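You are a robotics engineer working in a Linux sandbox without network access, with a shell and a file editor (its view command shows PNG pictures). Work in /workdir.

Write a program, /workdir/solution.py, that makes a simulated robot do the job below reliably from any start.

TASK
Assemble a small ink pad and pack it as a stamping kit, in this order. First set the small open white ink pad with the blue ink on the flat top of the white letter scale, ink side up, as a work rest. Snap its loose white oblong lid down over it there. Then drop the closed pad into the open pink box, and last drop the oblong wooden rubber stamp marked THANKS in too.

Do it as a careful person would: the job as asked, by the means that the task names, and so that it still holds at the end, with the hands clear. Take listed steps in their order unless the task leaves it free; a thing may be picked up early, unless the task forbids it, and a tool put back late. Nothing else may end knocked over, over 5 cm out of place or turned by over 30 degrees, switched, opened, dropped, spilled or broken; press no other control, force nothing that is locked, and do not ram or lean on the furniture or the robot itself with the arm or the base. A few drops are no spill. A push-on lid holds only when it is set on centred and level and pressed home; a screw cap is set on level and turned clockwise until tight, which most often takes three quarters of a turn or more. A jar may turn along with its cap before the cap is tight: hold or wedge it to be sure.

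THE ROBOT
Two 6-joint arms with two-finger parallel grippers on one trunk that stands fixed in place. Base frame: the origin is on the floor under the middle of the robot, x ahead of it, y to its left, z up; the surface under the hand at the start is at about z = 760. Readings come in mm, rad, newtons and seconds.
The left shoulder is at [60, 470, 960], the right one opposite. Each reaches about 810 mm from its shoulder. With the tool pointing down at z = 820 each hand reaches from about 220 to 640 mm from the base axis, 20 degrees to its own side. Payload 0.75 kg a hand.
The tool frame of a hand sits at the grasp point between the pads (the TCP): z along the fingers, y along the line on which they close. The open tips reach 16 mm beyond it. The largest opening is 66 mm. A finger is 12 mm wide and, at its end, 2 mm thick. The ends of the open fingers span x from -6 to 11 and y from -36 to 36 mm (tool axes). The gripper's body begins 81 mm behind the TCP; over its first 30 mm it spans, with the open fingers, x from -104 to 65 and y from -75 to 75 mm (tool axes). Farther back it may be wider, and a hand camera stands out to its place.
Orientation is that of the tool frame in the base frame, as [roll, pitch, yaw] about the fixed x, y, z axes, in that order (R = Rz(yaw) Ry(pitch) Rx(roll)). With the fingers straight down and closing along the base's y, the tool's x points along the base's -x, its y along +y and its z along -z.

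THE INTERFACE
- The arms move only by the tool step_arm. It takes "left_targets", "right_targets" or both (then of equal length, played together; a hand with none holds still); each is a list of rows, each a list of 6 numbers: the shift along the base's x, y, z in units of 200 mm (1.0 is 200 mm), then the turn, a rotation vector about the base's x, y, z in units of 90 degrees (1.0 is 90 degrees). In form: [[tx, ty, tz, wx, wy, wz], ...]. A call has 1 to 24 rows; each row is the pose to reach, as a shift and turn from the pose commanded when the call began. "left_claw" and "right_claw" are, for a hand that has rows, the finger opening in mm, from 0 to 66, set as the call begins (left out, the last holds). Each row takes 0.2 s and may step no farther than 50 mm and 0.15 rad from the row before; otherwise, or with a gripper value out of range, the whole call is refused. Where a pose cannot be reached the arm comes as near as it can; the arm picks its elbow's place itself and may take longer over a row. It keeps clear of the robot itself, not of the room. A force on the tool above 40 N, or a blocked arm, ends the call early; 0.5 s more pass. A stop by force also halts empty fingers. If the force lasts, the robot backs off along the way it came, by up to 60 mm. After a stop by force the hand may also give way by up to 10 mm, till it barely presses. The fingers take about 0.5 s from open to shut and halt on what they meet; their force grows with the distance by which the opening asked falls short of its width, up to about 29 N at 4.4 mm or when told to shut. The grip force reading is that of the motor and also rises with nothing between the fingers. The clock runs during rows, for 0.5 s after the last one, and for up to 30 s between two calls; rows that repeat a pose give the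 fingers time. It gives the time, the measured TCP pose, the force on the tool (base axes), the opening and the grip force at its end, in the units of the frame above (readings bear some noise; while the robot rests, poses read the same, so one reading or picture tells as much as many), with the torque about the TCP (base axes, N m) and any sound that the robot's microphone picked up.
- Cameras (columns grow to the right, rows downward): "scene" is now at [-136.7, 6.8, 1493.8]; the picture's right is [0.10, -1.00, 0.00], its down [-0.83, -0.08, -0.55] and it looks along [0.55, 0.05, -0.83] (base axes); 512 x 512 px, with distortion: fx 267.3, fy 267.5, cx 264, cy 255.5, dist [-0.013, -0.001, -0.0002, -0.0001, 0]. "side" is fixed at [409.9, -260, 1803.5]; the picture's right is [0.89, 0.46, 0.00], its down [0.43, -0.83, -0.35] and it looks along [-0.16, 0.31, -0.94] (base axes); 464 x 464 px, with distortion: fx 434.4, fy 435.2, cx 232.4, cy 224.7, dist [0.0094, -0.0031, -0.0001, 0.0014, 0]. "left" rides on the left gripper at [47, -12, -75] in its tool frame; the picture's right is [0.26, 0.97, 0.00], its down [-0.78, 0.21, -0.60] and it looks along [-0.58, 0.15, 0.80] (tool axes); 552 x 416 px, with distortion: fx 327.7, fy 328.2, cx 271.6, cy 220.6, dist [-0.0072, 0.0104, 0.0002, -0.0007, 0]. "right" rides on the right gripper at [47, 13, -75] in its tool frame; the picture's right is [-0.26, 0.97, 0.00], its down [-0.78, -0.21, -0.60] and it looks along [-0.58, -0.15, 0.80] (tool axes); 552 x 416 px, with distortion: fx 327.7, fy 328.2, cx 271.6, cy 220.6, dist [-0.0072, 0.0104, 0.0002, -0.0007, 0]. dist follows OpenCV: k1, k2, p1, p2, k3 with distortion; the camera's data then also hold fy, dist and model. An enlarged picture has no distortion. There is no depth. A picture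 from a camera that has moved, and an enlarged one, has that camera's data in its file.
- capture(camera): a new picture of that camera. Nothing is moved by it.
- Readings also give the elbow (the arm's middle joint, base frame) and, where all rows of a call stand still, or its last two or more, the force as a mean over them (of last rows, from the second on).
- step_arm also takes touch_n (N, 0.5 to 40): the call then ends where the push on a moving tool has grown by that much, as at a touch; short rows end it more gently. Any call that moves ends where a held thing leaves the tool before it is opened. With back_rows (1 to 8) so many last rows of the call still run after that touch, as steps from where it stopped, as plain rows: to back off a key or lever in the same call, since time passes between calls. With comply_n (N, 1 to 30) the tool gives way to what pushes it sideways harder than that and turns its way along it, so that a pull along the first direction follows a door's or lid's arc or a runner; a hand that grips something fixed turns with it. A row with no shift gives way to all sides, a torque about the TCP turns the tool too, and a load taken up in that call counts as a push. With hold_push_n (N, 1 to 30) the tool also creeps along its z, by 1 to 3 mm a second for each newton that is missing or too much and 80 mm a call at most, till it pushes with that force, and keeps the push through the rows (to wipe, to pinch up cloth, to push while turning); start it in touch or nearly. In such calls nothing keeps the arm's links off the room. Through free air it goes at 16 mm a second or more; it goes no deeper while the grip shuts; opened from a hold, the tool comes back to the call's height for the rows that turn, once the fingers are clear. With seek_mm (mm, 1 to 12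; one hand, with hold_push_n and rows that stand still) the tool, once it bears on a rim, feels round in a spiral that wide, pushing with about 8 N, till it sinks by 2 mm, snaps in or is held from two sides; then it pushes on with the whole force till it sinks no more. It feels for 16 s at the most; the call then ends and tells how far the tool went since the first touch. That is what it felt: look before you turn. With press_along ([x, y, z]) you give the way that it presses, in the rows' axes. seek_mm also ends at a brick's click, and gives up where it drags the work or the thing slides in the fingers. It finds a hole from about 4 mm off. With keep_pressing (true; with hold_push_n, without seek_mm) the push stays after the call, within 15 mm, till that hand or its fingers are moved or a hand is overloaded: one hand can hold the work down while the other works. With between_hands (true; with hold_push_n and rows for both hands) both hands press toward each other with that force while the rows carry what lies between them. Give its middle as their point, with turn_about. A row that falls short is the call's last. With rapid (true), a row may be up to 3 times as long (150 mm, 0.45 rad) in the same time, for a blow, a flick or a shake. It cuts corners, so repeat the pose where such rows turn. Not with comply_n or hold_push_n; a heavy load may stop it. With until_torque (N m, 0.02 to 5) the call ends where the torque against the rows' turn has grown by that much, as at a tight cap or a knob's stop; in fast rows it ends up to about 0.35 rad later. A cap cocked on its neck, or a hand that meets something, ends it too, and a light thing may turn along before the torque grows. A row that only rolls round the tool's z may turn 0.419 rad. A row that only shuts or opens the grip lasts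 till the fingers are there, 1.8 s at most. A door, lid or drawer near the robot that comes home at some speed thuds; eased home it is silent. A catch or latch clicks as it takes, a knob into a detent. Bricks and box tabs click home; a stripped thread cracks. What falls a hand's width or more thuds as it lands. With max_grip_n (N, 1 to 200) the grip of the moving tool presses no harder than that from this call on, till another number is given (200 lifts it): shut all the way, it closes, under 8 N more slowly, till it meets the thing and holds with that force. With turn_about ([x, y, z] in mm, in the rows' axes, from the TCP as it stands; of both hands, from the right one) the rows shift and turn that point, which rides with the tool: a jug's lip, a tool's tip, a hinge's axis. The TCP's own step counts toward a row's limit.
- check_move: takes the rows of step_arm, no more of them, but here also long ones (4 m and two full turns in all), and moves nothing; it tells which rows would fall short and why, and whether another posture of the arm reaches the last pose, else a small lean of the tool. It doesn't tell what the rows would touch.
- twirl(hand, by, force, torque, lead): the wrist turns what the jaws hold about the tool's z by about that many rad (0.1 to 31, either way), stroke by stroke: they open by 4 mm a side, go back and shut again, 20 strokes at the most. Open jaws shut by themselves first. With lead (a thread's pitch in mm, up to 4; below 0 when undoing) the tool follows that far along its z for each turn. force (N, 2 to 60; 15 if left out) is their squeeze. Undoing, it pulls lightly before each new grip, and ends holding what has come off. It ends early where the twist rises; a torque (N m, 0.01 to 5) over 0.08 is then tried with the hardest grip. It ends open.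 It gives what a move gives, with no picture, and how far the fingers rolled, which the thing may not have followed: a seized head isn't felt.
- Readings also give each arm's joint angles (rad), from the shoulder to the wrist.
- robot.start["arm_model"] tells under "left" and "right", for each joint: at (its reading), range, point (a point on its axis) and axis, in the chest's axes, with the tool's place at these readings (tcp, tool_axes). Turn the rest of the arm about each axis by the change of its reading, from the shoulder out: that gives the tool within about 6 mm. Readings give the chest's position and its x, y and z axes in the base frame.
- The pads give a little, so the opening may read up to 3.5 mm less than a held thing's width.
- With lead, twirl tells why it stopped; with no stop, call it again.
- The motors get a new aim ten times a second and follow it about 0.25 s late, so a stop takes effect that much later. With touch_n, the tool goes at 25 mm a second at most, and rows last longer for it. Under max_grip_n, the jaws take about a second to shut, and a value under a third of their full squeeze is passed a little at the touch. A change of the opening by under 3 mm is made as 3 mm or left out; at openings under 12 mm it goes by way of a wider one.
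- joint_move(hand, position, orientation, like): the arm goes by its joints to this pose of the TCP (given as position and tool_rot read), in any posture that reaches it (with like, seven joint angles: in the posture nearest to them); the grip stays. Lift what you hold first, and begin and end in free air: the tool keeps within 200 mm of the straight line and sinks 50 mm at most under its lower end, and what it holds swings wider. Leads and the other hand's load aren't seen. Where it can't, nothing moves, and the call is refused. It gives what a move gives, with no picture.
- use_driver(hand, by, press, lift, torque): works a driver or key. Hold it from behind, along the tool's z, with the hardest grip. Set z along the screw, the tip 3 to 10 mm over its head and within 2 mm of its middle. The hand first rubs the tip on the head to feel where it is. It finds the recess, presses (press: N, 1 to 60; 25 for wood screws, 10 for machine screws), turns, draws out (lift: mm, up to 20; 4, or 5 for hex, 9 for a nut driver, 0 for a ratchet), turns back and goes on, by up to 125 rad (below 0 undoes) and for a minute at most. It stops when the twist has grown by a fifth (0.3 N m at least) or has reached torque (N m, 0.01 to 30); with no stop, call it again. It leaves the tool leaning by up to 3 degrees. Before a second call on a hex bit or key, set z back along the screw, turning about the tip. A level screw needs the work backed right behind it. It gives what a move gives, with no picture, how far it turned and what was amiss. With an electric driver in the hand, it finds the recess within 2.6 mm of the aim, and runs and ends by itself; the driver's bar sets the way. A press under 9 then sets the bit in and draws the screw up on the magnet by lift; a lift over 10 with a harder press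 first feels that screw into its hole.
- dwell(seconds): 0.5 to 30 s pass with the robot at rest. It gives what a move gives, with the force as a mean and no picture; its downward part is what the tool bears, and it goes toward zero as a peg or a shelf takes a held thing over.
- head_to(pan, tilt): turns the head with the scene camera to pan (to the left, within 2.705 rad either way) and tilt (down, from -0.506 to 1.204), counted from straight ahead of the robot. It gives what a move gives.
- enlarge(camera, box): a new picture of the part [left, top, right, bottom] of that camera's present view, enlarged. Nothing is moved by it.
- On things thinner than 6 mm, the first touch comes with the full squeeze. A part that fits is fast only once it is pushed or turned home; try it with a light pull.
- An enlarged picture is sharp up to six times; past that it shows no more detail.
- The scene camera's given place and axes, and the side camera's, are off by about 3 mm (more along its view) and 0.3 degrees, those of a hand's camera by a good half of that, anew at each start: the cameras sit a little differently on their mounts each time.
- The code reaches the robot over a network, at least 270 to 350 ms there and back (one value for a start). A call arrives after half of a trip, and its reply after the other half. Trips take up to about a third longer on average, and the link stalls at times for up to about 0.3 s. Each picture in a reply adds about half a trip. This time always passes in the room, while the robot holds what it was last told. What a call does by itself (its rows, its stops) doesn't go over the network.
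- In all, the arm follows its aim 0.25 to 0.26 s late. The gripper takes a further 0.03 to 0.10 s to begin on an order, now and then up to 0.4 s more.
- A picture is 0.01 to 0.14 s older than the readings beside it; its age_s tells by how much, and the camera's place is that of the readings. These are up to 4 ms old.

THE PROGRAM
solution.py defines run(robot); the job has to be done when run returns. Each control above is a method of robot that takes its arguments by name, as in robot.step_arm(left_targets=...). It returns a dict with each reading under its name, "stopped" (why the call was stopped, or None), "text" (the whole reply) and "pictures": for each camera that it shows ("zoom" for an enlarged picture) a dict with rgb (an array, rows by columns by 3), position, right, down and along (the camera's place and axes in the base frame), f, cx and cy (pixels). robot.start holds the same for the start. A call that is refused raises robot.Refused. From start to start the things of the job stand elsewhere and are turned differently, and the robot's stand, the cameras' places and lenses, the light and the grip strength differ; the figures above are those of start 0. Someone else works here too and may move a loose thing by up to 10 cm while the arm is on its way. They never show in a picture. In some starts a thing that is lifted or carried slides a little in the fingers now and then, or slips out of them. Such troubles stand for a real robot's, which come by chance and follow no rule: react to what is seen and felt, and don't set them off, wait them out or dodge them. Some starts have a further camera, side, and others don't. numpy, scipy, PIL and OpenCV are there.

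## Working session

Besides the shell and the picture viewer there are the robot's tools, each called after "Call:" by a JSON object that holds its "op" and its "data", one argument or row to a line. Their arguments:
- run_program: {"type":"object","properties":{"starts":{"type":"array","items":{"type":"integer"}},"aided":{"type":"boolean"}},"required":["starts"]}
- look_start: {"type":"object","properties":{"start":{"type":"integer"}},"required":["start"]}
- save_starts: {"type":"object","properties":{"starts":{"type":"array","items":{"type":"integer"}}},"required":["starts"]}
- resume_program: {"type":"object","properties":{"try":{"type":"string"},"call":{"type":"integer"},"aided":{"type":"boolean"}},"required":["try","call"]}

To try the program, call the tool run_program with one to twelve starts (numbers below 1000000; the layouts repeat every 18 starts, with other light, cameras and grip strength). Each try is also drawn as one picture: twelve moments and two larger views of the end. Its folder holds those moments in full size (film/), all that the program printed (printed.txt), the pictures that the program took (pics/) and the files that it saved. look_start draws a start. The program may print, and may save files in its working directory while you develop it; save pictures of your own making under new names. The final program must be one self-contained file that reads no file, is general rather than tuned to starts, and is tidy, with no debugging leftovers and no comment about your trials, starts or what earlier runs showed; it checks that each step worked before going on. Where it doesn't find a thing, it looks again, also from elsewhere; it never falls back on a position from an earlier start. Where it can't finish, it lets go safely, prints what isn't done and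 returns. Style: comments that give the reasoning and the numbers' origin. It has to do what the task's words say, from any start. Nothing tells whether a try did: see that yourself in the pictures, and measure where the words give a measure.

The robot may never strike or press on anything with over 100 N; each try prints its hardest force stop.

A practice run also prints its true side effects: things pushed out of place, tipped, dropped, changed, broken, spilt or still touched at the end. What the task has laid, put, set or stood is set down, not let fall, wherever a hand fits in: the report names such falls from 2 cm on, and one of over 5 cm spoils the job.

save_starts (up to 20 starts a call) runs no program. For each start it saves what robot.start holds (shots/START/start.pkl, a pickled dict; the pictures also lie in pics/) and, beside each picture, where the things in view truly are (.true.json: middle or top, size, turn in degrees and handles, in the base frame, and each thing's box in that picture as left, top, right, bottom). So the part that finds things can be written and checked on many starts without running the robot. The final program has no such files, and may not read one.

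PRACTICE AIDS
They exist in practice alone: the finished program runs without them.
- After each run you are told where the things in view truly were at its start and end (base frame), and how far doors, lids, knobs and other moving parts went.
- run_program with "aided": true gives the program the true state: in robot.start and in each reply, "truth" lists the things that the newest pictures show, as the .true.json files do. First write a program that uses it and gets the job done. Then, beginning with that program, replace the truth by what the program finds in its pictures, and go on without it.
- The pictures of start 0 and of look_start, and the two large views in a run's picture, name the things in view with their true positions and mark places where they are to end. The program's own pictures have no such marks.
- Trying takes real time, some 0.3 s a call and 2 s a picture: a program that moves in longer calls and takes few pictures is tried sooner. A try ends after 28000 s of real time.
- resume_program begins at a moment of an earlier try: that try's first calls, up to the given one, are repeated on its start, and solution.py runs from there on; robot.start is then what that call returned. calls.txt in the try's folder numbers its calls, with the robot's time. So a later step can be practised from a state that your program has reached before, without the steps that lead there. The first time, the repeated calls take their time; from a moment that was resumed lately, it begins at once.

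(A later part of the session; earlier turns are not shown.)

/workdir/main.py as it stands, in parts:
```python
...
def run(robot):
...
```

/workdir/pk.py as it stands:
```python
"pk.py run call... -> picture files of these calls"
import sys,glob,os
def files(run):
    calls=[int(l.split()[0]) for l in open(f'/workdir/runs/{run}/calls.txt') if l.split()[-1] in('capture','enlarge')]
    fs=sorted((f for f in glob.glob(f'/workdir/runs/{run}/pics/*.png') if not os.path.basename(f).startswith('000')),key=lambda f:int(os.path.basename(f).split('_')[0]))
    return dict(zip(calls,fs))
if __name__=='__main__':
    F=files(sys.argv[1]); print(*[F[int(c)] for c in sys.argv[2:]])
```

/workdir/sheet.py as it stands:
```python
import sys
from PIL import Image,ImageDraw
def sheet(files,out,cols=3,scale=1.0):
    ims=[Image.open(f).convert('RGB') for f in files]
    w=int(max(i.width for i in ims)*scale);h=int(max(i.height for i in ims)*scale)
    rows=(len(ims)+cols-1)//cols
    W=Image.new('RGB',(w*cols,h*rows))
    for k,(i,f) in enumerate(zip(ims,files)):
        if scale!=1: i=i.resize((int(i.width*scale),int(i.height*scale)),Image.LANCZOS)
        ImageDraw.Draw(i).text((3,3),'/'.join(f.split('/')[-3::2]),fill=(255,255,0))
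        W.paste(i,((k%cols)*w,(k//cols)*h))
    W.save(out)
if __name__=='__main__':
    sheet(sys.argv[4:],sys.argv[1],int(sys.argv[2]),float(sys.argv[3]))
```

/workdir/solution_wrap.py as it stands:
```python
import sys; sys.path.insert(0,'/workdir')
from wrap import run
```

Call:
{"op": "run_program", "data": {
  "starts": [206,207,208,209,210,211,212,213,214,215]
}}

```text
start 206: the program ran to its end; ended at 389 s after 193 calls; force stops 0; side effects: none; picture: runs/041_start206/film.png
truly, at the start (base frame, mm): blue dye ink pad middle [441.0, 412.0, 767.0], turned -168.0 degrees; letter scale pan top [388.0, 170.0, 778.0], turned -90.0 degrees; gift box top [321.0, -55.0, 764.0], turned -94.0 degrees; wooden stamp middle [331.0, -362.0, 772.0], turned 61.0 degrees; gift box middle [321.0, -55.0, 808.0], turned -94.0 degrees; letter scale middle [370.0, 170.0, 769.0], turned -90.0 degrees; blue dye pad lid middle [460.0, 40.0, 766.0], turned -90.0 degrees
truly, at the end (base frame, mm): blue dye ink pad middle [318.0, -73.0, 771.0], turned 86.0 degrees; letter scale pan top [388.0, 170.0, 778.0], turned -90.0 degrees; gift box top [321.0, -55.0, 764.0], turned -94.0 degrees; wooden stamp middle [323.0, -31.0, 776.0], turned -4.0 degrees; yellow blending tool middle [560.0, -355.0, 796.0], turned -90.0 degrees; letter scale middle [370.0, 170.0, 769.0], turned -90.0 degrees; clear top plate middle [382.0, 672.0, 761.0], turned -92.0 degrees; peach card blank front middle [610.0, 465.0, 764.0], turned to 2.4 degrees (shut 0.0, open 178.0); pink blending tool middle [630.0, -355.0, 796.0], turned -90.0 degrees; peach card blank middle [610.0, 465.0, 760.0], turned -92.0 degrees; blue dye pad lid middle [318.0, -73.0, 776.0],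 turned 86.0 degrees; gift box middle [321.0, -55.0, 808.0], turned -94.0 degrees
truly, parts that move: peach card blank front turns from 0 (shut) to 178 (open) degrees: 2.4 at the start, 2.4 to 2.4 on the way, 2.4 at the end; letter scale tare button slides from 0 (shut) to 2 (open) mm: -0 at the start, -0 to -0 on the way, -0 at the end; leaf folder flap turns from 0 (shut) to 178 (open) degrees: -0 at the start, -0 to -0 on the way, -0 at the end; top paper chest drawer slides from 0 (shut) to 495 (open) mm: 0 at the start, 0 to 0 on the way, 0 at the end; flower folder flap turns from 0 (shut) to 178 (open) degrees: -0 at the start, -0 to -0 on the way, -0 at the end; dragonfly greeting card front turns from 0 (shut) to 178 (open) degrees: -0 at the start, -0 to -0 on the way, -0 at the end; orange card flap turns from 0 (shut) to 178 (open) degrees: -0 at the start, -0 to -0 on the way, -0 at the end
Done.

start 207: the program ran to its end; ended at 301 s after 158 calls; force stops 0; side effects: none; picture: runs/041_start207/film.png
truly, at the start (base frame, mm): blue dye ink pad middle [438.0, 296.0, 767.0], turned 80.0 degrees; letter scale pan top [388.0, 170.0, 778.0], turned -90.0 degrees; gift box top [336.0, -76.0, 764.0], turned 173.0 degrees; wooden stamp middle [383.0, -307.0, 772.0], turned -98.0 degrees; letter scale tare button middle [284.0, 115.0, 779.0], slid to -0.0 (shut 0.0, open 2.0); letter scale middle [370.0, 170.0, 769.0], turned -90.0 degrees; gift box middle [336.0, -76.0, 808.0], turned 173.0 degrees; blue dye pad lid middle [460.0, 40.0, 766.0], turned -90.0 degrees; leaf folder flap middle [657.0, 239.0, 769.0], turned to -0.0 degrees (shut 0.0, open 178.0); leaf embossing folder middle [657.0, 239.0, 767.0], turned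 -59.0 degrees
truly, at the end (base frame, mm): blue dye ink pad middle [356.0, -76.0, 771.0], turned -9.0 degrees; letter scale pan top [388.0, 170.0, 778.0], turned -90.0 degrees; gift box top [336.0, -76.0, 764.0], turned 173.0 degrees; wooden stamp middle [309.0, -76.0, 776.0], turned -96.0 degrees; letter scale middle [370.0, 170.0, 769.0], turned -90.0 degrees; yellow blending tool middle [560.0, -355.0, 796.0], turned -90.0 degrees; clear top plate middle [382.0, 672.0, 761.0], turned -92.0 degrees; letter scale tare button middle [284.0, 115.0, 779.0], slid to -0.0 (shut 0.0, open 2.0); gift box middle [336.0, -76.0, 808.0], turned 173.0 degrees; peach card blank front middle [610.0, 465.0, 764.0], turned to 2.4 degrees (shut 0.0, open 178.0); pink blending tool middle [630.0, -355.0, 796.0], turned -90.0 degrees; blue dye pad lid middle [356.0, -76.0, 776.0], turned 171.0 degrees
truly, parts that move: letter scale tare button slides from 0 (shut) to 2 (open) mm: -0 at the start, -0 to -0 on the way, -0 at the end; leaf folder flap turns from 0 (shut) to 178 (open) degrees: -0 at the start, -0 to -0 on the way, -0 at the end; peach card blank front turns from 0 (shut) to 178 (open) degrees: 2.4 at the start, 2.4 to 2.4 on the way, 2.4 at the end; flower folder flap turns from 0 (shut) to 178 (open) degrees: -0 at the start, -0 to -0 on the way, -0 at the end; dragonfly greeting card front turns from 0 (shut) to 178 (open) degrees: -0 at the start, -0 to -0 on the way, -0 at the end; orange card flap turns from 0 (shut) to 178 (open) degrees: -0 at the start, -0 to -0 on the way, -0 at the end
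Done.

start 208: the program ran to its end; ended at 362 s after 181 calls; force stops 0; side effects: none; picture: runs/041_start208/film.png
truly, at the start (base frame, mm): blue dye ink pad middle [435.0, 377.0, 767.0], turned -26.0 degrees; letter scale pan top [388.0, 170.0, 778.0], turned -90.0 degrees; gift box top [310.0, -80.0, 764.0], turned -104.0 degrees; wooden stamp middle [318.0, -232.0, 772.0], turned 111.0 degrees; gift box middle [310.0, -80.0, 808.0], turned -104.0 degrees; letter scale middle [370.0, 170.0, 769.0], turned -90.0 degrees; blue dye pad lid middle [460.0, 40.0, 766.0], turned -90.0 degrees; letter scale tare button middle [284.0, 115.0, 779.0], slid to -0.0 (shut 0.0, open 2.0); pink dye pad lid middle [589.0, -207.0, 778.0], turned -66.0 degrees; pink dye ink pad middle [589.0, -207.0, 773.0], turned -66.0 degrees; orange card flap middle [635.0, -75.0, 768.0], turned to -0.0 degrees (shut 0.0, open 178.0); coral dye pad lid middle [606.0, -244.0, 778.0], turned -66.0 degrees; coral dye ink pad middle [606.0, -244.0, 773.0], turned -66.0 degrees; yellow blending tool middle [560.0, -355.0, 796.0], turned -90.0 degrees; orange greeting card middle [677.0, -88.0, 767.0], turned -111.0 degrees; leaf folder flap middle [657.0, 239.0, 769.0], turned to -0.0 degrees (shut 0.0, open 178.0)
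truly, at the end (base frame, mm): blue dye ink pad middle [302.0, -98.0, 771.0], turned -101.0 degrees; letter scale pan top [388.0, 170.0, 778.0], turned -90.0 degrees; gift box top [310.0, -80.0, 764.0], turned -104.0 degrees; wooden stamp middle [315.0, -53.0, 776.0], turned -14.0 degrees; letter scale middle [370.0, 170.0, 769.0], turned -90.0 degrees; yellow blending tool middle [560.0, -355.0, 796.0], turned -90.0 degrees; clear top plate middle [382.0, 672.0, 761.0], turned -92.0 degrees; letter scale tare button middle [284.0, 115.0, 779.0], slid to -0.0 (shut 0.0, open 2.0); blue dye pad lid middle [302.0, -98.0, 776.0], turned -101.0 degrees; gift box middle [310.0, -80.0, 808.0], turned -104.0 degrees; pink blending tool middle [630.0, -355.0, 796.0], turned -90.0 degrees; peach card blank front middle [610.0, 465.0, 764.0], turned to 2.4 degrees (shut 0.0, open 178.0); peach card blank middle [610.0, 465.0, 760.0], turned -92.0 degrees
truly, parts that move: letter scale tare button slides from 0 (shut) to 2 (open) mm: -0 at the start, -0 to -0 on the way, -0 at the end; orange card flap turns from 0 (shut) to 178 (open) degrees: -0 at the start, -0 to -0 on the way, -0 at the end; leaf folder flap turns from 0 (shut) to 178 (open) degrees: -0 at the start, -0 to -0 on the way, -0 at the end; peach card blank front turns from 0 (shut) to 178 (open) degrees: 2.4 at the start, 2.4 to 2.4 on the way, 2.4 at the end; flower folder flap turns from 0 (shut) to 178 (open) degrees: -0 at the start, -0 to -0 on the way, -0 at the end; top paper chest drawer slides from 0 (shut) to 495 (open) mm: 0 at the start, 0 to 0 on the way, 0 at the end; dragonfly greeting card front turns from 0 (shut) to 178 (open) degrees: -0 at the start, -0 to -0 on the way, -0 at the end
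Setback: the ink pad is not where it was
Done.

start 209: the program ran to its end; ended at 488 s after 241 calls; force stops 0; side effects: none; picture: runs/041_start209/film.png
truly, at the start (base frame, mm): blue dye ink pad middle [347.0, 337.0, 767.0], turned 61.0 degrees; letter scale pan top [388.0, 170.0, 778.0], turned -90.0 degrees; gift box top [388.0, -90.0, 764.0], turned 27.0 degrees; wooden stamp middle [444.0, -258.0, 772.0], turned 98.0 degrees; gift box middle [388.0, -90.0, 808.0], turned 27.0 degrees; letter scale tare button middle [284.0, 115.0, 779.0], slid to -0.0 (shut 0.0, open 2.0); letter scale middle [370.0, 170.0, 769.0], turned -90.0 degrees; blue dye pad lid middle [460.0, 40.0, 766.0], turned -90.0 degrees; pink dye pad lid middle [589.0, -207.0, 778.0], turned -66.0 degrees; pink dye ink pad middle [589.0, -207.0, 773.0], turned -66.0 degrees; coral dye pad lid middle [606.0, -244.0, 778.0], turned -66.0 degrees; orange card flap middle [635.0, -75.0, 768.0], turned to -0.0 degrees (shut 0.0, open 178.0); coral dye ink pad middle [606.0, -244.0, 773.0], turned -66.0 degrees; yellow blending tool middle [560.0, -355.0, 796.0], turned -90.0 degrees; orange greeting card middle [677.0, -88.0, 767.0], turned -111.0 degrees
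truly, at the end (base frame, mm): blue dye ink pad middle [374.0, -73.0, 771.0], turned -63.0 degrees; letter scale pan top [388.0, 170.0, 778.0], turned -90.0 degrees; gift box top [388.0, -90.0, 764.0], turned 27.0 degrees; wooden stamp middle [394.0, -107.0, 781.0], turned 30.0 degrees; letter scale middle [370.0, 170.0, 769.0], turned -90.0 degrees; yellow blending tool middle [560.0, -355.0, 796.0], turned -90.0 degrees; clear top plate middle [382.0, 672.0, 761.0], turned -92.0 degrees; letter scale tare button middle [284.0, 115.0, 779.0], slid to -0.0 (shut 0.0, open 2.0); gift box middle [388.0, -90.0, 808.0], turned 27.0 degrees; peach card blank front middle [610.0, 465.0, 764.0], turned to 2.4 degrees (shut 0.0, open 178.0); peach card blank middle [610.0, 465.0, 760.0], turned -92.0 degrees; pink blending tool middle [630.0, -355.0, 796.0], turned -90.0 degrees; blue dye pad lid middle [374.0, -73.0, 776.0], turned 117.0 degrees
truly, parts that move: letter scale tare button slides from 0 (shut) to 2 (open) mm: -0 at the start, -0 to -0 on the way, -0 at the end; orange card flap turns from 0 (shut) to 178 (open) degrees: -0 at the start, -0 to -0 on the way, -0 at the end; peach card blank front turns from 0 (shut) to 178 (open) degrees: 2.4 at the start, 2.4 to 2.4 on the way, 2.4 at the end; leaf folder flap turns from 0 (shut) to 178 (open) degrees: -0 at the start, -0 to -0 on the way, -0 at the end; flower folder flap turns from 0 (shut) to 178 (open) degrees: -0 at the start, -0 to -0 on the way, -0 at the end; dragonfly greeting card front turns from 0 (shut) to 178 (open) degrees: -0 at the start, -0 to -0 on the way, -0 at the end
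Setback: the right hand stopped in row 13 (right hand): the held thing left the tool; the commanded pose is now the measured one
Done.

start 210: the program ran to its end; ended at 533 s after 257 calls; force stops 0; side effects: none; picture: runs/041_start210/film.png
truly, at the start (base frame, mm): blue dye ink pad middle [356.0, 300.0, 767.0], turned 64.0 degrees; letter scale pan top [388.0, 120.0, 778.0], turned -90.0 degrees; gift box top [414.0, -174.0, 764.0], turned -156.0 degrees; wooden stamp middle [359.0, -415.0, 772.0], turned 163.0 degrees; gift box middle [414.0, -174.0, 808.0], turned -156.0 degrees; letter scale tare button middle [284.0, 65.0, 779.0], slid to -0.0 (shut 0.0, open 2.0); blue dye pad lid middle [460.0, -10.0, 766.0], turned -90.0 degrees; letter scale middle [370.0, 120.0, 769.0], turned -90.0 degrees; pink dye pad lid middle [589.0, -257.0, 778.0], turned -66.0 degrees; pink dye ink pad middle [589.0, -257.0, 773.0], turned -66.0 degrees; coral dye pad lid middle [606.0, -294.0, 778.0], turned -66.0 degrees; coral dye ink pad middle [606.0, -294.0, 773.0], turned -66.0 degrees; orange card flap middle [635.0, -125.0, 768.0], turned to -0.0 degrees (shut 0.0, open 178.0); yellow blending tool middle [560.0, -405.0, 796.0], turned -90.0 degrees
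truly, at the end (base frame, mm): blue dye ink pad middle [406.0, -156.0, 771.0], turned 116.0 degrees; letter scale pan top [388.0, 120.0, 778.0], turned -90.0 degrees; gift box top [414.0, -174.0, 764.0], turned -156.0 degrees; wooden stamp middle [426.0, -197.0, 776.0], turned -156.0 degrees; clear top plate middle [382.0, 622.0, 761.0], turned -92.0 degrees; gift box middle [414.0, -174.0, 808.0], turned -156.0 degrees; yellow blending tool middle [560.0, -405.0, 796.0], turned -90.0 degrees; blue dye pad lid middle [406.0, -156.0, 776.0], turned -66.0 degrees; letter scale middle [370.0, 120.0, 769.0], turned -90.0 degrees; peach card blank front middle [610.0, 415.0, 764.0], turned to 2.4 degrees (shut 0.0, open 178.0); pink blending tool middle [630.0, -405.0, 796.0], turned -90.0 degrees; peach card blank middle [610.0, 415.0, 760.0], turned -92.0 degrees; coral dye pad lid middle [606.0, -294.0, 778.0], turned -66.0 degrees; pink dye pad lid middle [589.0, -257.0, 778.0], turned -66.0 degrees; letter scale tare button middle [284.0, 65.0, 779.0], slid to -0.0 (shut 0.0, open 2.0); pink dye ink pad middle [589.0, -257.0, 773.0], turned -66.0 degrees
truly, parts that move: letter scale tare button slides from 0 (shut) to 2 (open) mm: -0 at the start, -0 to -0 on the way, -0 at the end; orange card flap turns from 0 (shut) to 178 (open) degrees: -0 at the start, -0 to -0 on the way, -0 at the end; peach card blank front turns from 0 (shut) to 178 (open) degrees: 2.4 at the start, 2.4 to 2.4 on the way, 2.4 at the end; leaf folder flap turns from 0 (shut) to 178 (open) degrees: -0 at the start, -0 to -0 on the way, -0 at the end; flower folder flap turns from 0 (shut) to 178 (open) degrees: -0 at the start, -0 to -0 on the way, -0 at the end; dragonfly greeting card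 front turns from 0 (shut) to 178 (open) degrees: -0 at the start, -0 to -0 on the way, -0 at the end
Setback: the right hand stopped in row 6 (right hand): the held thing left the tool; the commanded pose is now the measured one
Done.

start 211: the program ran to its end; ended at 309 s after 154 calls; force stops 0; side effects: none; picture: runs/041_start211/film.png
truly, at the start (base frame, mm): blue dye ink pad middle [374.0, 312.0, 767.0], turned 108.0 degrees; letter scale pan top [388.0, 170.0, 778.0], turned -90.0 degrees; gift box top [321.0, -65.0, 764.0], turned 161.0 degrees; wooden stamp middle [474.0, -232.0, 772.0], turned 163.0 degrees; gift box middle [321.0, -65.0, 808.0], turned 161.0 degrees; blue dye pad lid middle [460.0, 40.0, 766.0], turned -90.0 degrees; letter scale tare button middle [284.0, 115.0, 779.0], slid to -0.0 (shut 0.0, open 2.0); letter scale middle [370.0, 170.0, 769.0], turned -90.0 degrees; pink dye pad lid middle [589.0, -207.0, 778.0], turned -66.0 degrees; pink dye ink pad middle [589.0, -207.0, 773.0], turned -66.0 degrees; orange card flap middle [635.0, -75.0, 768.0], turned to -0.0 degrees (shut 0.0, open 178.0); coral dye pad lid middle [606.0, -244.0, 778.0], turned -66.0 degrees; coral dye ink pad middle [606.0, -244.0, 773.0], turned -66.0 degrees; yellow blending tool middle [560.0, -355.0, 796.0], turned -90.0 degrees; orange greeting card middle [677.0, -88.0, 767.0], turned -111.0 degrees
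truly, at the end (base frame, mm): blue dye ink pad middle [337.0, -70.0, 771.0], turned -23.0 degrees; letter scale pan top [388.0, 170.0, 778.0], turned -90.0 degrees; gift box top [321.0, -65.0, 764.0], turned 161.0 degrees; wooden stamp middle [295.0, -56.0, 776.0], turned -109.0 degrees; letter scale middle [370.0, 170.0, 769.0], turned -90.0 degrees; yellow blending tool middle [560.0, -355.0, 796.0], turned -90.0 degrees; clear top plate middle [382.0, 672.0, 761.0], turned -92.0 degrees; letter scale tare button middle [284.0, 115.0, 779.0], slid to -0.0 (shut 0.0, open 2.0); gift box middle [321.0, -65.0, 808.0], turned 161.0 degrees; pink blending tool middle [630.0, -355.0, 796.0], turned -90.0 degrees; blue dye pad lid middle [337.0, -70.0, 776.0], turned 157.0 degrees; peach card blank front middle [610.0, 465.0, 764.0], turned to 2.4 degrees (shut 0.0, open 178.0); peach card blank middle [610.0, 465.0, 760.0], turned -92.0 degrees
truly, parts that move: letter scale tare button slides from 0 (shut) to 2 (open) mm: -0 at the start, -0 to -0 on the way, -0 at the end; orange card flap turns from 0 (shut) to 178 (open) degrees: -0 at the start, -0 to -0 on the way, -0 at the end; peach card blank front turns from 0 (shut) to 178 (open) degrees: 2.4 at the start, 2.4 to 2.4 on the way, 2.4 at the end; leaf folder flap turns from 0 (shut) to 178 (open) degrees: -0 at the start, -0 to -0 on the way, -0 at the end; flower folder flap turns from 0 (shut) to 178 (open) degrees: -0 at the start, -0 to -0 on the way, -0 at the end; dragonfly greeting card front turns from 0 (shut) to 178 (open) degrees: -0 at the start, -0 to -0 on the way, -0 at the end
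Done.

start 212: the program ran to its end; ended at 393 s after 189 calls; force stops 0; side effects: none; picture: runs/041_start212/film.png
truly, at the start (base frame, mm): blue dye ink pad middle [462.0, 321.0, 767.0], turned 15.0 degrees; letter scale pan top [438.0, 170.0, 778.0], turned -90.0 degrees; gift box top [347.0, -18.0, 764.0], turned -15.0 degrees; wooden stamp middle [489.0, -312.0, 772.0], turned 43.0 degrees; gift box middle [347.0, -18.0, 808.0], turned -15.0 degrees; letter scale tare button middle [334.0, 115.0, 779.0], slid to -0.0 (shut 0.0, open 2.0); letter scale middle [420.0, 170.0, 769.0], turned -90.0 degrees; blue dye pad lid middle [510.0, 40.0, 766.0], turned -90.0 degrees
truly, at the end (base frame, mm): blue dye ink pad middle [366.0, -21.0, 771.0], turned -14.0 degrees; letter scale pan top [438.0, 170.0, 778.0], turned -90.0 degrees; gift box top [347.0, -18.0, 764.0], turned -15.0 degrees; wooden stamp middle [324.0, -13.0, 776.0], turned 79.0 degrees; letter scale middle [420.0, 170.0, 769.0], turned -90.0 degrees; clear top plate middle [432.0, 672.0, 761.0], turned -92.0 degrees; letter scale tare button middle [334.0, 115.0, 779.0], slid to -0.0 (shut 0.0, open 2.0); yellow blending tool middle [610.0, -355.0, 796.0], turned -90.0 degrees
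truly, parts that move: letter scale tare button slides from 0 (shut) to 2 (open) mm: -0 at the start, -0 to -0 on the way, -0 at the end; peach card blank front turns from 0 (shut) to 178 (open) degrees: 2.4 at the start, 2.4 to 2.4 on the way, 2.4 at the end; leaf folder flap turns from 0 (shut) to 178 (open) degrees: -0 at the start, -0 to -0 on the way, -0 at the end; flower folder flap turns from 0 (shut) to 178 (open) degrees: -0 at the start, -0 to -0 on the way, -0 at the end; dragonfly greeting card front turns from 0 (shut) to 178 (open) degrees: -0 at the start, -0 to -0 on the way, -0 at the end; orange card flap turns from 0 (shut) to 178 (open) degrees: -0 at the start, -0 to -0 on the way, -0 at the end
Done.

start 213: the program ran to its end; ended at 577 s after 279 calls; force stops 0; side effects: none; picture: runs/041_start213/film.png
truly, at the start (base frame, mm): blue dye ink pad middle [414.0, 366.0, 767.0], turned 74.0 degrees; letter scale pan top [438.0, 170.0, 778.0], turned -90.0 degrees; gift box top [356.0, -116.0, 764.0], turned -76.0 degrees; wooden stamp middle [531.0, -221.0, 772.0], turned 87.0 degrees; gift box middle [356.0, -116.0, 808.0], turned -76.0 degrees; letter scale tare button middle [334.0, 115.0, 779.0], slid to -0.0 (shut 0.0, open 2.0); letter scale middle [420.0, 170.0, 769.0], turned -90.0 degrees; blue dye pad lid middle [510.0, 40.0, 766.0], turned -90.0 degrees
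truly, at the end (base frame, mm): blue dye ink pad middle [362.0, -138.0, 771.0], turned 104.0 degrees; letter scale pan top [438.0, 170.0, 778.0], turned -90.0 degrees; gift box top [356.0, -116.0, 764.0], turned -76.0 degrees; wooden stamp middle [352.0, -97.0, 776.0], turned 14.0 degrees; letter scale middle [420.0, 170.0, 769.0], turned -90.0 degrees; blue dye pad lid middle [362.0, -138.0, 776.0], turned -76.0 degrees; letter scale tare button middle [334.0, 115.0, 779.0], slid to -0.0 (shut 0.0, open 2.0); gift box middle [356.0, -116.0, 808.0], turned -76.0 degrees; clear top plate middle [432.0, 672.0, 761.0], turned -92.0 degrees; yellow blending tool middle [610.0, -355.0, 796.0], turned -90.0 degrees
truly, parts that move: letter scale tare button slides from 0 (shut) to 2 (open) mm: -0 at the start, -0 to -0 on the way, -0 at the end; peach card blank front turns from 0 (shut) to 178 (open) degrees: 2.4 at the start, 2.4 to 2.4 on the way, 2.4 at the end; leaf folder flap turns from 0 (shut) to 178 (open) degrees: -0 at the start, -0 to -0 on the way, -0 at the end; flower folder flap turns from 0 (shut) to 178 (open) degrees: -0 at the start, -0 to -0 on the way, -0 at the end; top paper chest drawer slides from 0 (shut) to 495 (open) mm: 0 at the start, 0 to 0 on the way, 0 at the end; second paper chest drawer slides from 0 (shut) to 495 (open) mm: 0 at the start, 0 to 0 on the way, 0 at the end; dragonfly greeting card front turns from 0 (shut) to 178 (open) degrees: -0 at the start, -0 to -0 on the way, -0 at the end; orange card flap turns from 0 (shut) to 178 (open) degrees: -0 at the start, -0 to -0 on the way, -0 at the end
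Setback: the left hand stopped in row 10 (left hand): the held thing left the tool; the commanded pose is now the measured one
Setback: the right hand stopped in row 11 (right hand): the held thing left the tool; the commanded pose is now the measured one
Done.

start 214: the program ran to its end; ended at 459 s after 225 calls; force stops 0; side effects: none; picture: runs/041_start214/film.png
truly, at the start (base frame, mm): blue dye ink pad middle [418.0, 316.0, 767.0], turned -105.0 degrees; letter scale pan top [388.0, 170.0, 778.0], turned -90.0 degrees; gift box top [313.0, -69.0, 764.0], turned 20.0 degrees; wooden stamp middle [420.0, -328.0, 772.0], turned -102.0 degrees; gift box middle [313.0, -69.0, 808.0], turned 20.0 degrees; letter scale tare button middle [284.0, 115.0, 779.0], slid to -0.0 (shut 0.0, open 2.0); letter scale middle [370.0, 170.0, 769.0], turned -90.0 degrees; blue dye pad lid middle [460.0, 40.0, 766.0], turned -90.0 degrees; pink dye pad lid middle [589.0, -207.0, 778.0], turned -66.0 degrees; pink dye ink pad middle [589.0, -207.0, 773.0], turned -66.0 degrees; coral dye pad lid middle [606.0, -244.0, 778.0], turned -66.0 degrees; orange card flap middle [635.0, -75.0, 768.0], turned to -0.0 degrees (shut 0.0, open 178.0); coral dye ink pad middle [606.0, -244.0, 773.0], turned -66.0 degrees; yellow blending tool middle [560.0, -355.0, 796.0], turned -90.0 degrees; orange greeting card middle [677.0, -88.0, 767.0], turned -111.0 degrees
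truly, at the end (base frame, mm): blue dye ink pad middle [320.0, -86.0, 771.0], turned -69.0 degrees; letter scale pan top [388.0, 170.0, 778.0], turned -90.0 degrees; gift box top [313.0, -69.0, 764.0], turned 20.0 degrees; wooden stamp middle [303.0, -46.0, 776.0], turned -159.0 degrees; letter scale middle [370.0, 170.0, 769.0], turned -90.0 degrees; yellow blending tool middle [560.0, -355.0, 796.0], turned -90.0 degrees; clear top plate middle [382.0, 672.0, 761.0], turned -92.0 degrees; letter scale tare button middle [284.0, 115.0, 779.0], slid to -0.0 (shut 0.0, open 2.0); blue dye pad lid middle [320.0, -86.0, 776.0], turned -70.0 degrees; gift box middle [313.0, -69.0, 808.0], turned 20.0 degrees; peach card blank front middle [610.0, 465.0, 764.0], turned to 2.4 degrees (shut 0.0, open 178.0); peach card blank middle [610.0, 465.0, 760.0], turned -92.0 degrees; pink blending tool middle [630.0, -355.0, 796.0], turned -90.0 degrees
truly, parts that move: letter scale tare button slides from 0 (shut) to 2 (open) mm: -0 at the start, -0 to -0 on the way, -0 at the end; orange card flap turns from 0 (shut) to 178 (open) degrees: -0 at the start, -0 to -0 on the way, -0 at the end; peach card blank front turns from 0 (shut) to 178 (open) degrees: 2.4 at the start, 2.4 to 2.4 on the way, 2.4 at the end; leaf folder flap turns from 0 (shut) to 178 (open) degrees: -0 at the start, -0 to -0 on the way, -0 at the end; flower folder flap turns from 0 (shut) to 178 (open) degrees: -0 at the start, -0 to -0 on the way, -0 at the end; dragonfly greeting card front turns from 0 (shut) to 178 (open) degrees: -0 at the start, -0 to -0 on the way, -0 at the end
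Setback: the ink pad is not where it was
Setback: the right hand stopped in row 5 (right hand): the held thing left the tool; the commanded pose is now the measured one
Done.

start 215: the program ran to its end; ended at 483 s after 231 calls; force stops 0; side effects: none; picture: runs/041_start215/film.png
truly, at the start (base frame, mm): blue dye ink pad middle [426.0, 471.0, 767.0], turned 122.0 degrees; letter scale pan top [388.0, 170.0, 778.0], turned -90.0 degrees; gift box top [289.0, -127.0, 764.0], turned 93.0 degrees; wooden stamp middle [371.0, -331.0, 772.0], turned -69.0 degrees; gift box middle [289.0, -127.0, 808.0], turned 93.0 degrees; letter scale middle [370.0, 170.0, 769.0], turned -90.0 degrees; letter scale tare button middle [284.0, 115.0, 779.0], slid to -0.0 (shut 0.0, open 2.0); blue dye pad lid middle [460.0, 40.0, 766.0], turned -90.0 degrees; pink dye pad lid middle [589.0, -207.0, 778.0], turned -66.0 degrees; pink dye ink pad middle [589.0, -207.0, 773.0], turned -66.0 degrees; coral dye pad lid middle [606.0, -244.0, 778.0], turned -66.0 degrees; orange card flap middle [635.0, -75.0, 768.0], turned to -0.0 degrees (shut 0.0, open 178.0); coral dye ink pad middle [606.0, -244.0, 773.0], turned -66.0 degrees; leaf folder flap middle [657.0, 239.0, 769.0], turned to -0.0 degrees (shut 0.0, open 178.0); leaf embossing folder middle [657.0, 239.0, 767.0], turned -59.0 degrees; yellow blending tool middle [560.0, -355.0, 796.0], turned -90.0 degrees
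truly, at the end (base frame, mm): blue dye ink pad middle [268.0, -128.0, 771.0], turned 7.0 degrees; letter scale pan top [388.0, 170.0, 778.0], turned -90.0 degrees; gift box top [289.0, -127.0, 764.0], turned 93.0 degrees; wooden stamp middle [315.0, -127.0, 776.0], turned -86.0 degrees; letter scale middle [370.0, 170.0, 769.0], turned -90.0 degrees; yellow blending tool middle [560.0, -355.0, 796.0], turned -90.0 degrees; gift box middle [289.0, -127.0, 808.0], turned 93.0 degrees; clear top plate middle [382.0, 672.0, 761.0], turned -92.0 degrees; blue dye pad lid middle [268.0, -128.0, 776.0], turned -173.0 degrees; letter scale tare button middle [284.0, 115.0, 779.0], slid to -0.0 (shut 0.0, open 2.0); peach card blank front middle [610.0, 465.0, 764.0], turned to 2.4 degrees (shut 0.0, open 178.0); peach card blank middle [610.0, 465.0, 760.0], turned -92.0 degrees; pink blending tool middle [630.0, -355.0, 796.0], turned -90.0 degrees
truly, parts that move: letter scale tare button slides from 0 (shut) to 2 (open) mm: -0 at the start, -0 to -0 on the way, -0 at the end; orange card flap turns from 0 (shut) to 178 (open) degrees: -0 at the start, -0 to -0 on the way, -0 at the end; leaf folder flap turns from 0 (shut) to 178 (open) degrees: -0 at the start, -0 to -0 on the way, -0 at the end; flower folder flap turns from 0 (shut) to 178 (open) degrees: -0 at the start, -0 to -0 on the way, -0 at the end; peach card blank front turns from 0 (shut) to 178 (open) degrees: 2.4 at the start, 2.4 to 2.4 on the way, 2.4 at the end; top paper chest drawer slides from 0 (shut) to 495 (open) mm: 0 at the start, 0 to 0 on the way, 0 at the end; embosser crank turns from 0 (shut) to 360 (open) degrees: -0 at the start, -0 to -0 on the way, -0 at the end; second paper chest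 drawer slides from 0 (shut) to 495 (open) mm: 0 at the start, 0 to 0 on the way, 0 at the end
Done.
```

```bash
cd /workdir; python3 - <<'E'
import pk,subprocess
fs=[]
for s in range(206,216):
    F=pk.files(f'041_start{s}'); fs.append(F[max(F)])
subprocess.run(['python3','sheet.py','pics/a.png','4','0.55',*fs])
E
```

```text
(no output)
```

View /workdir/pics/a.png

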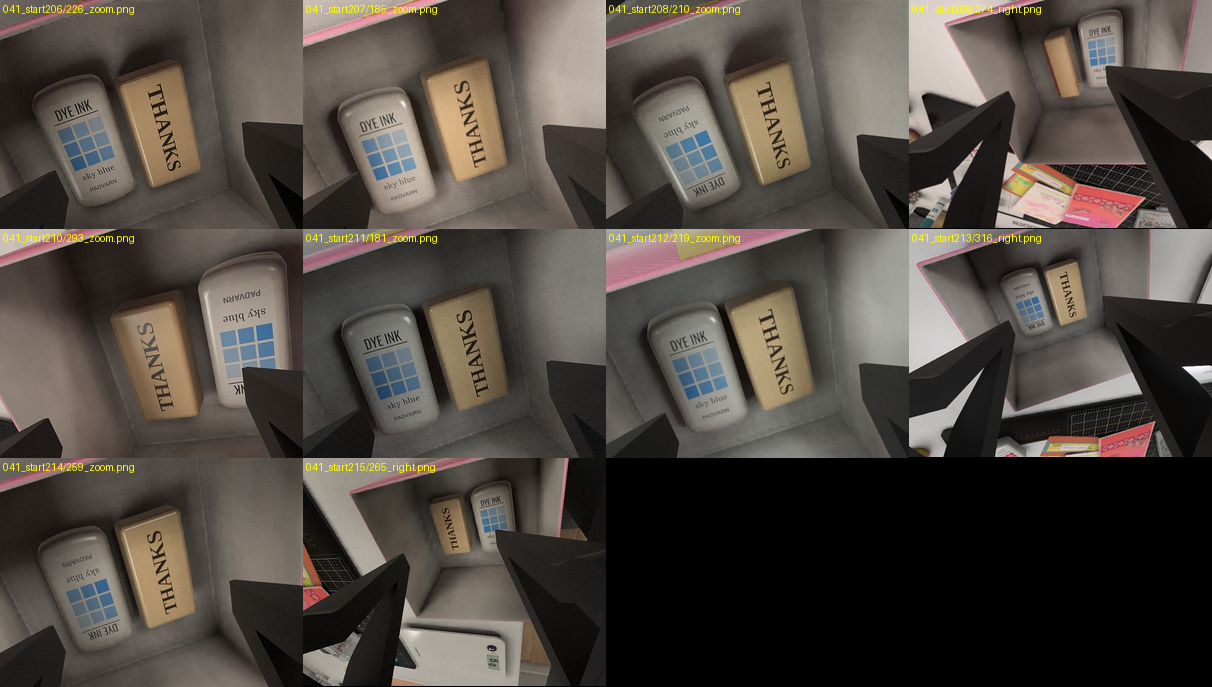

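```bash
cd /workdir && cp solution.py final_v6.py && cp solution_wrap.py solution.py
```

```text
(no output)
```

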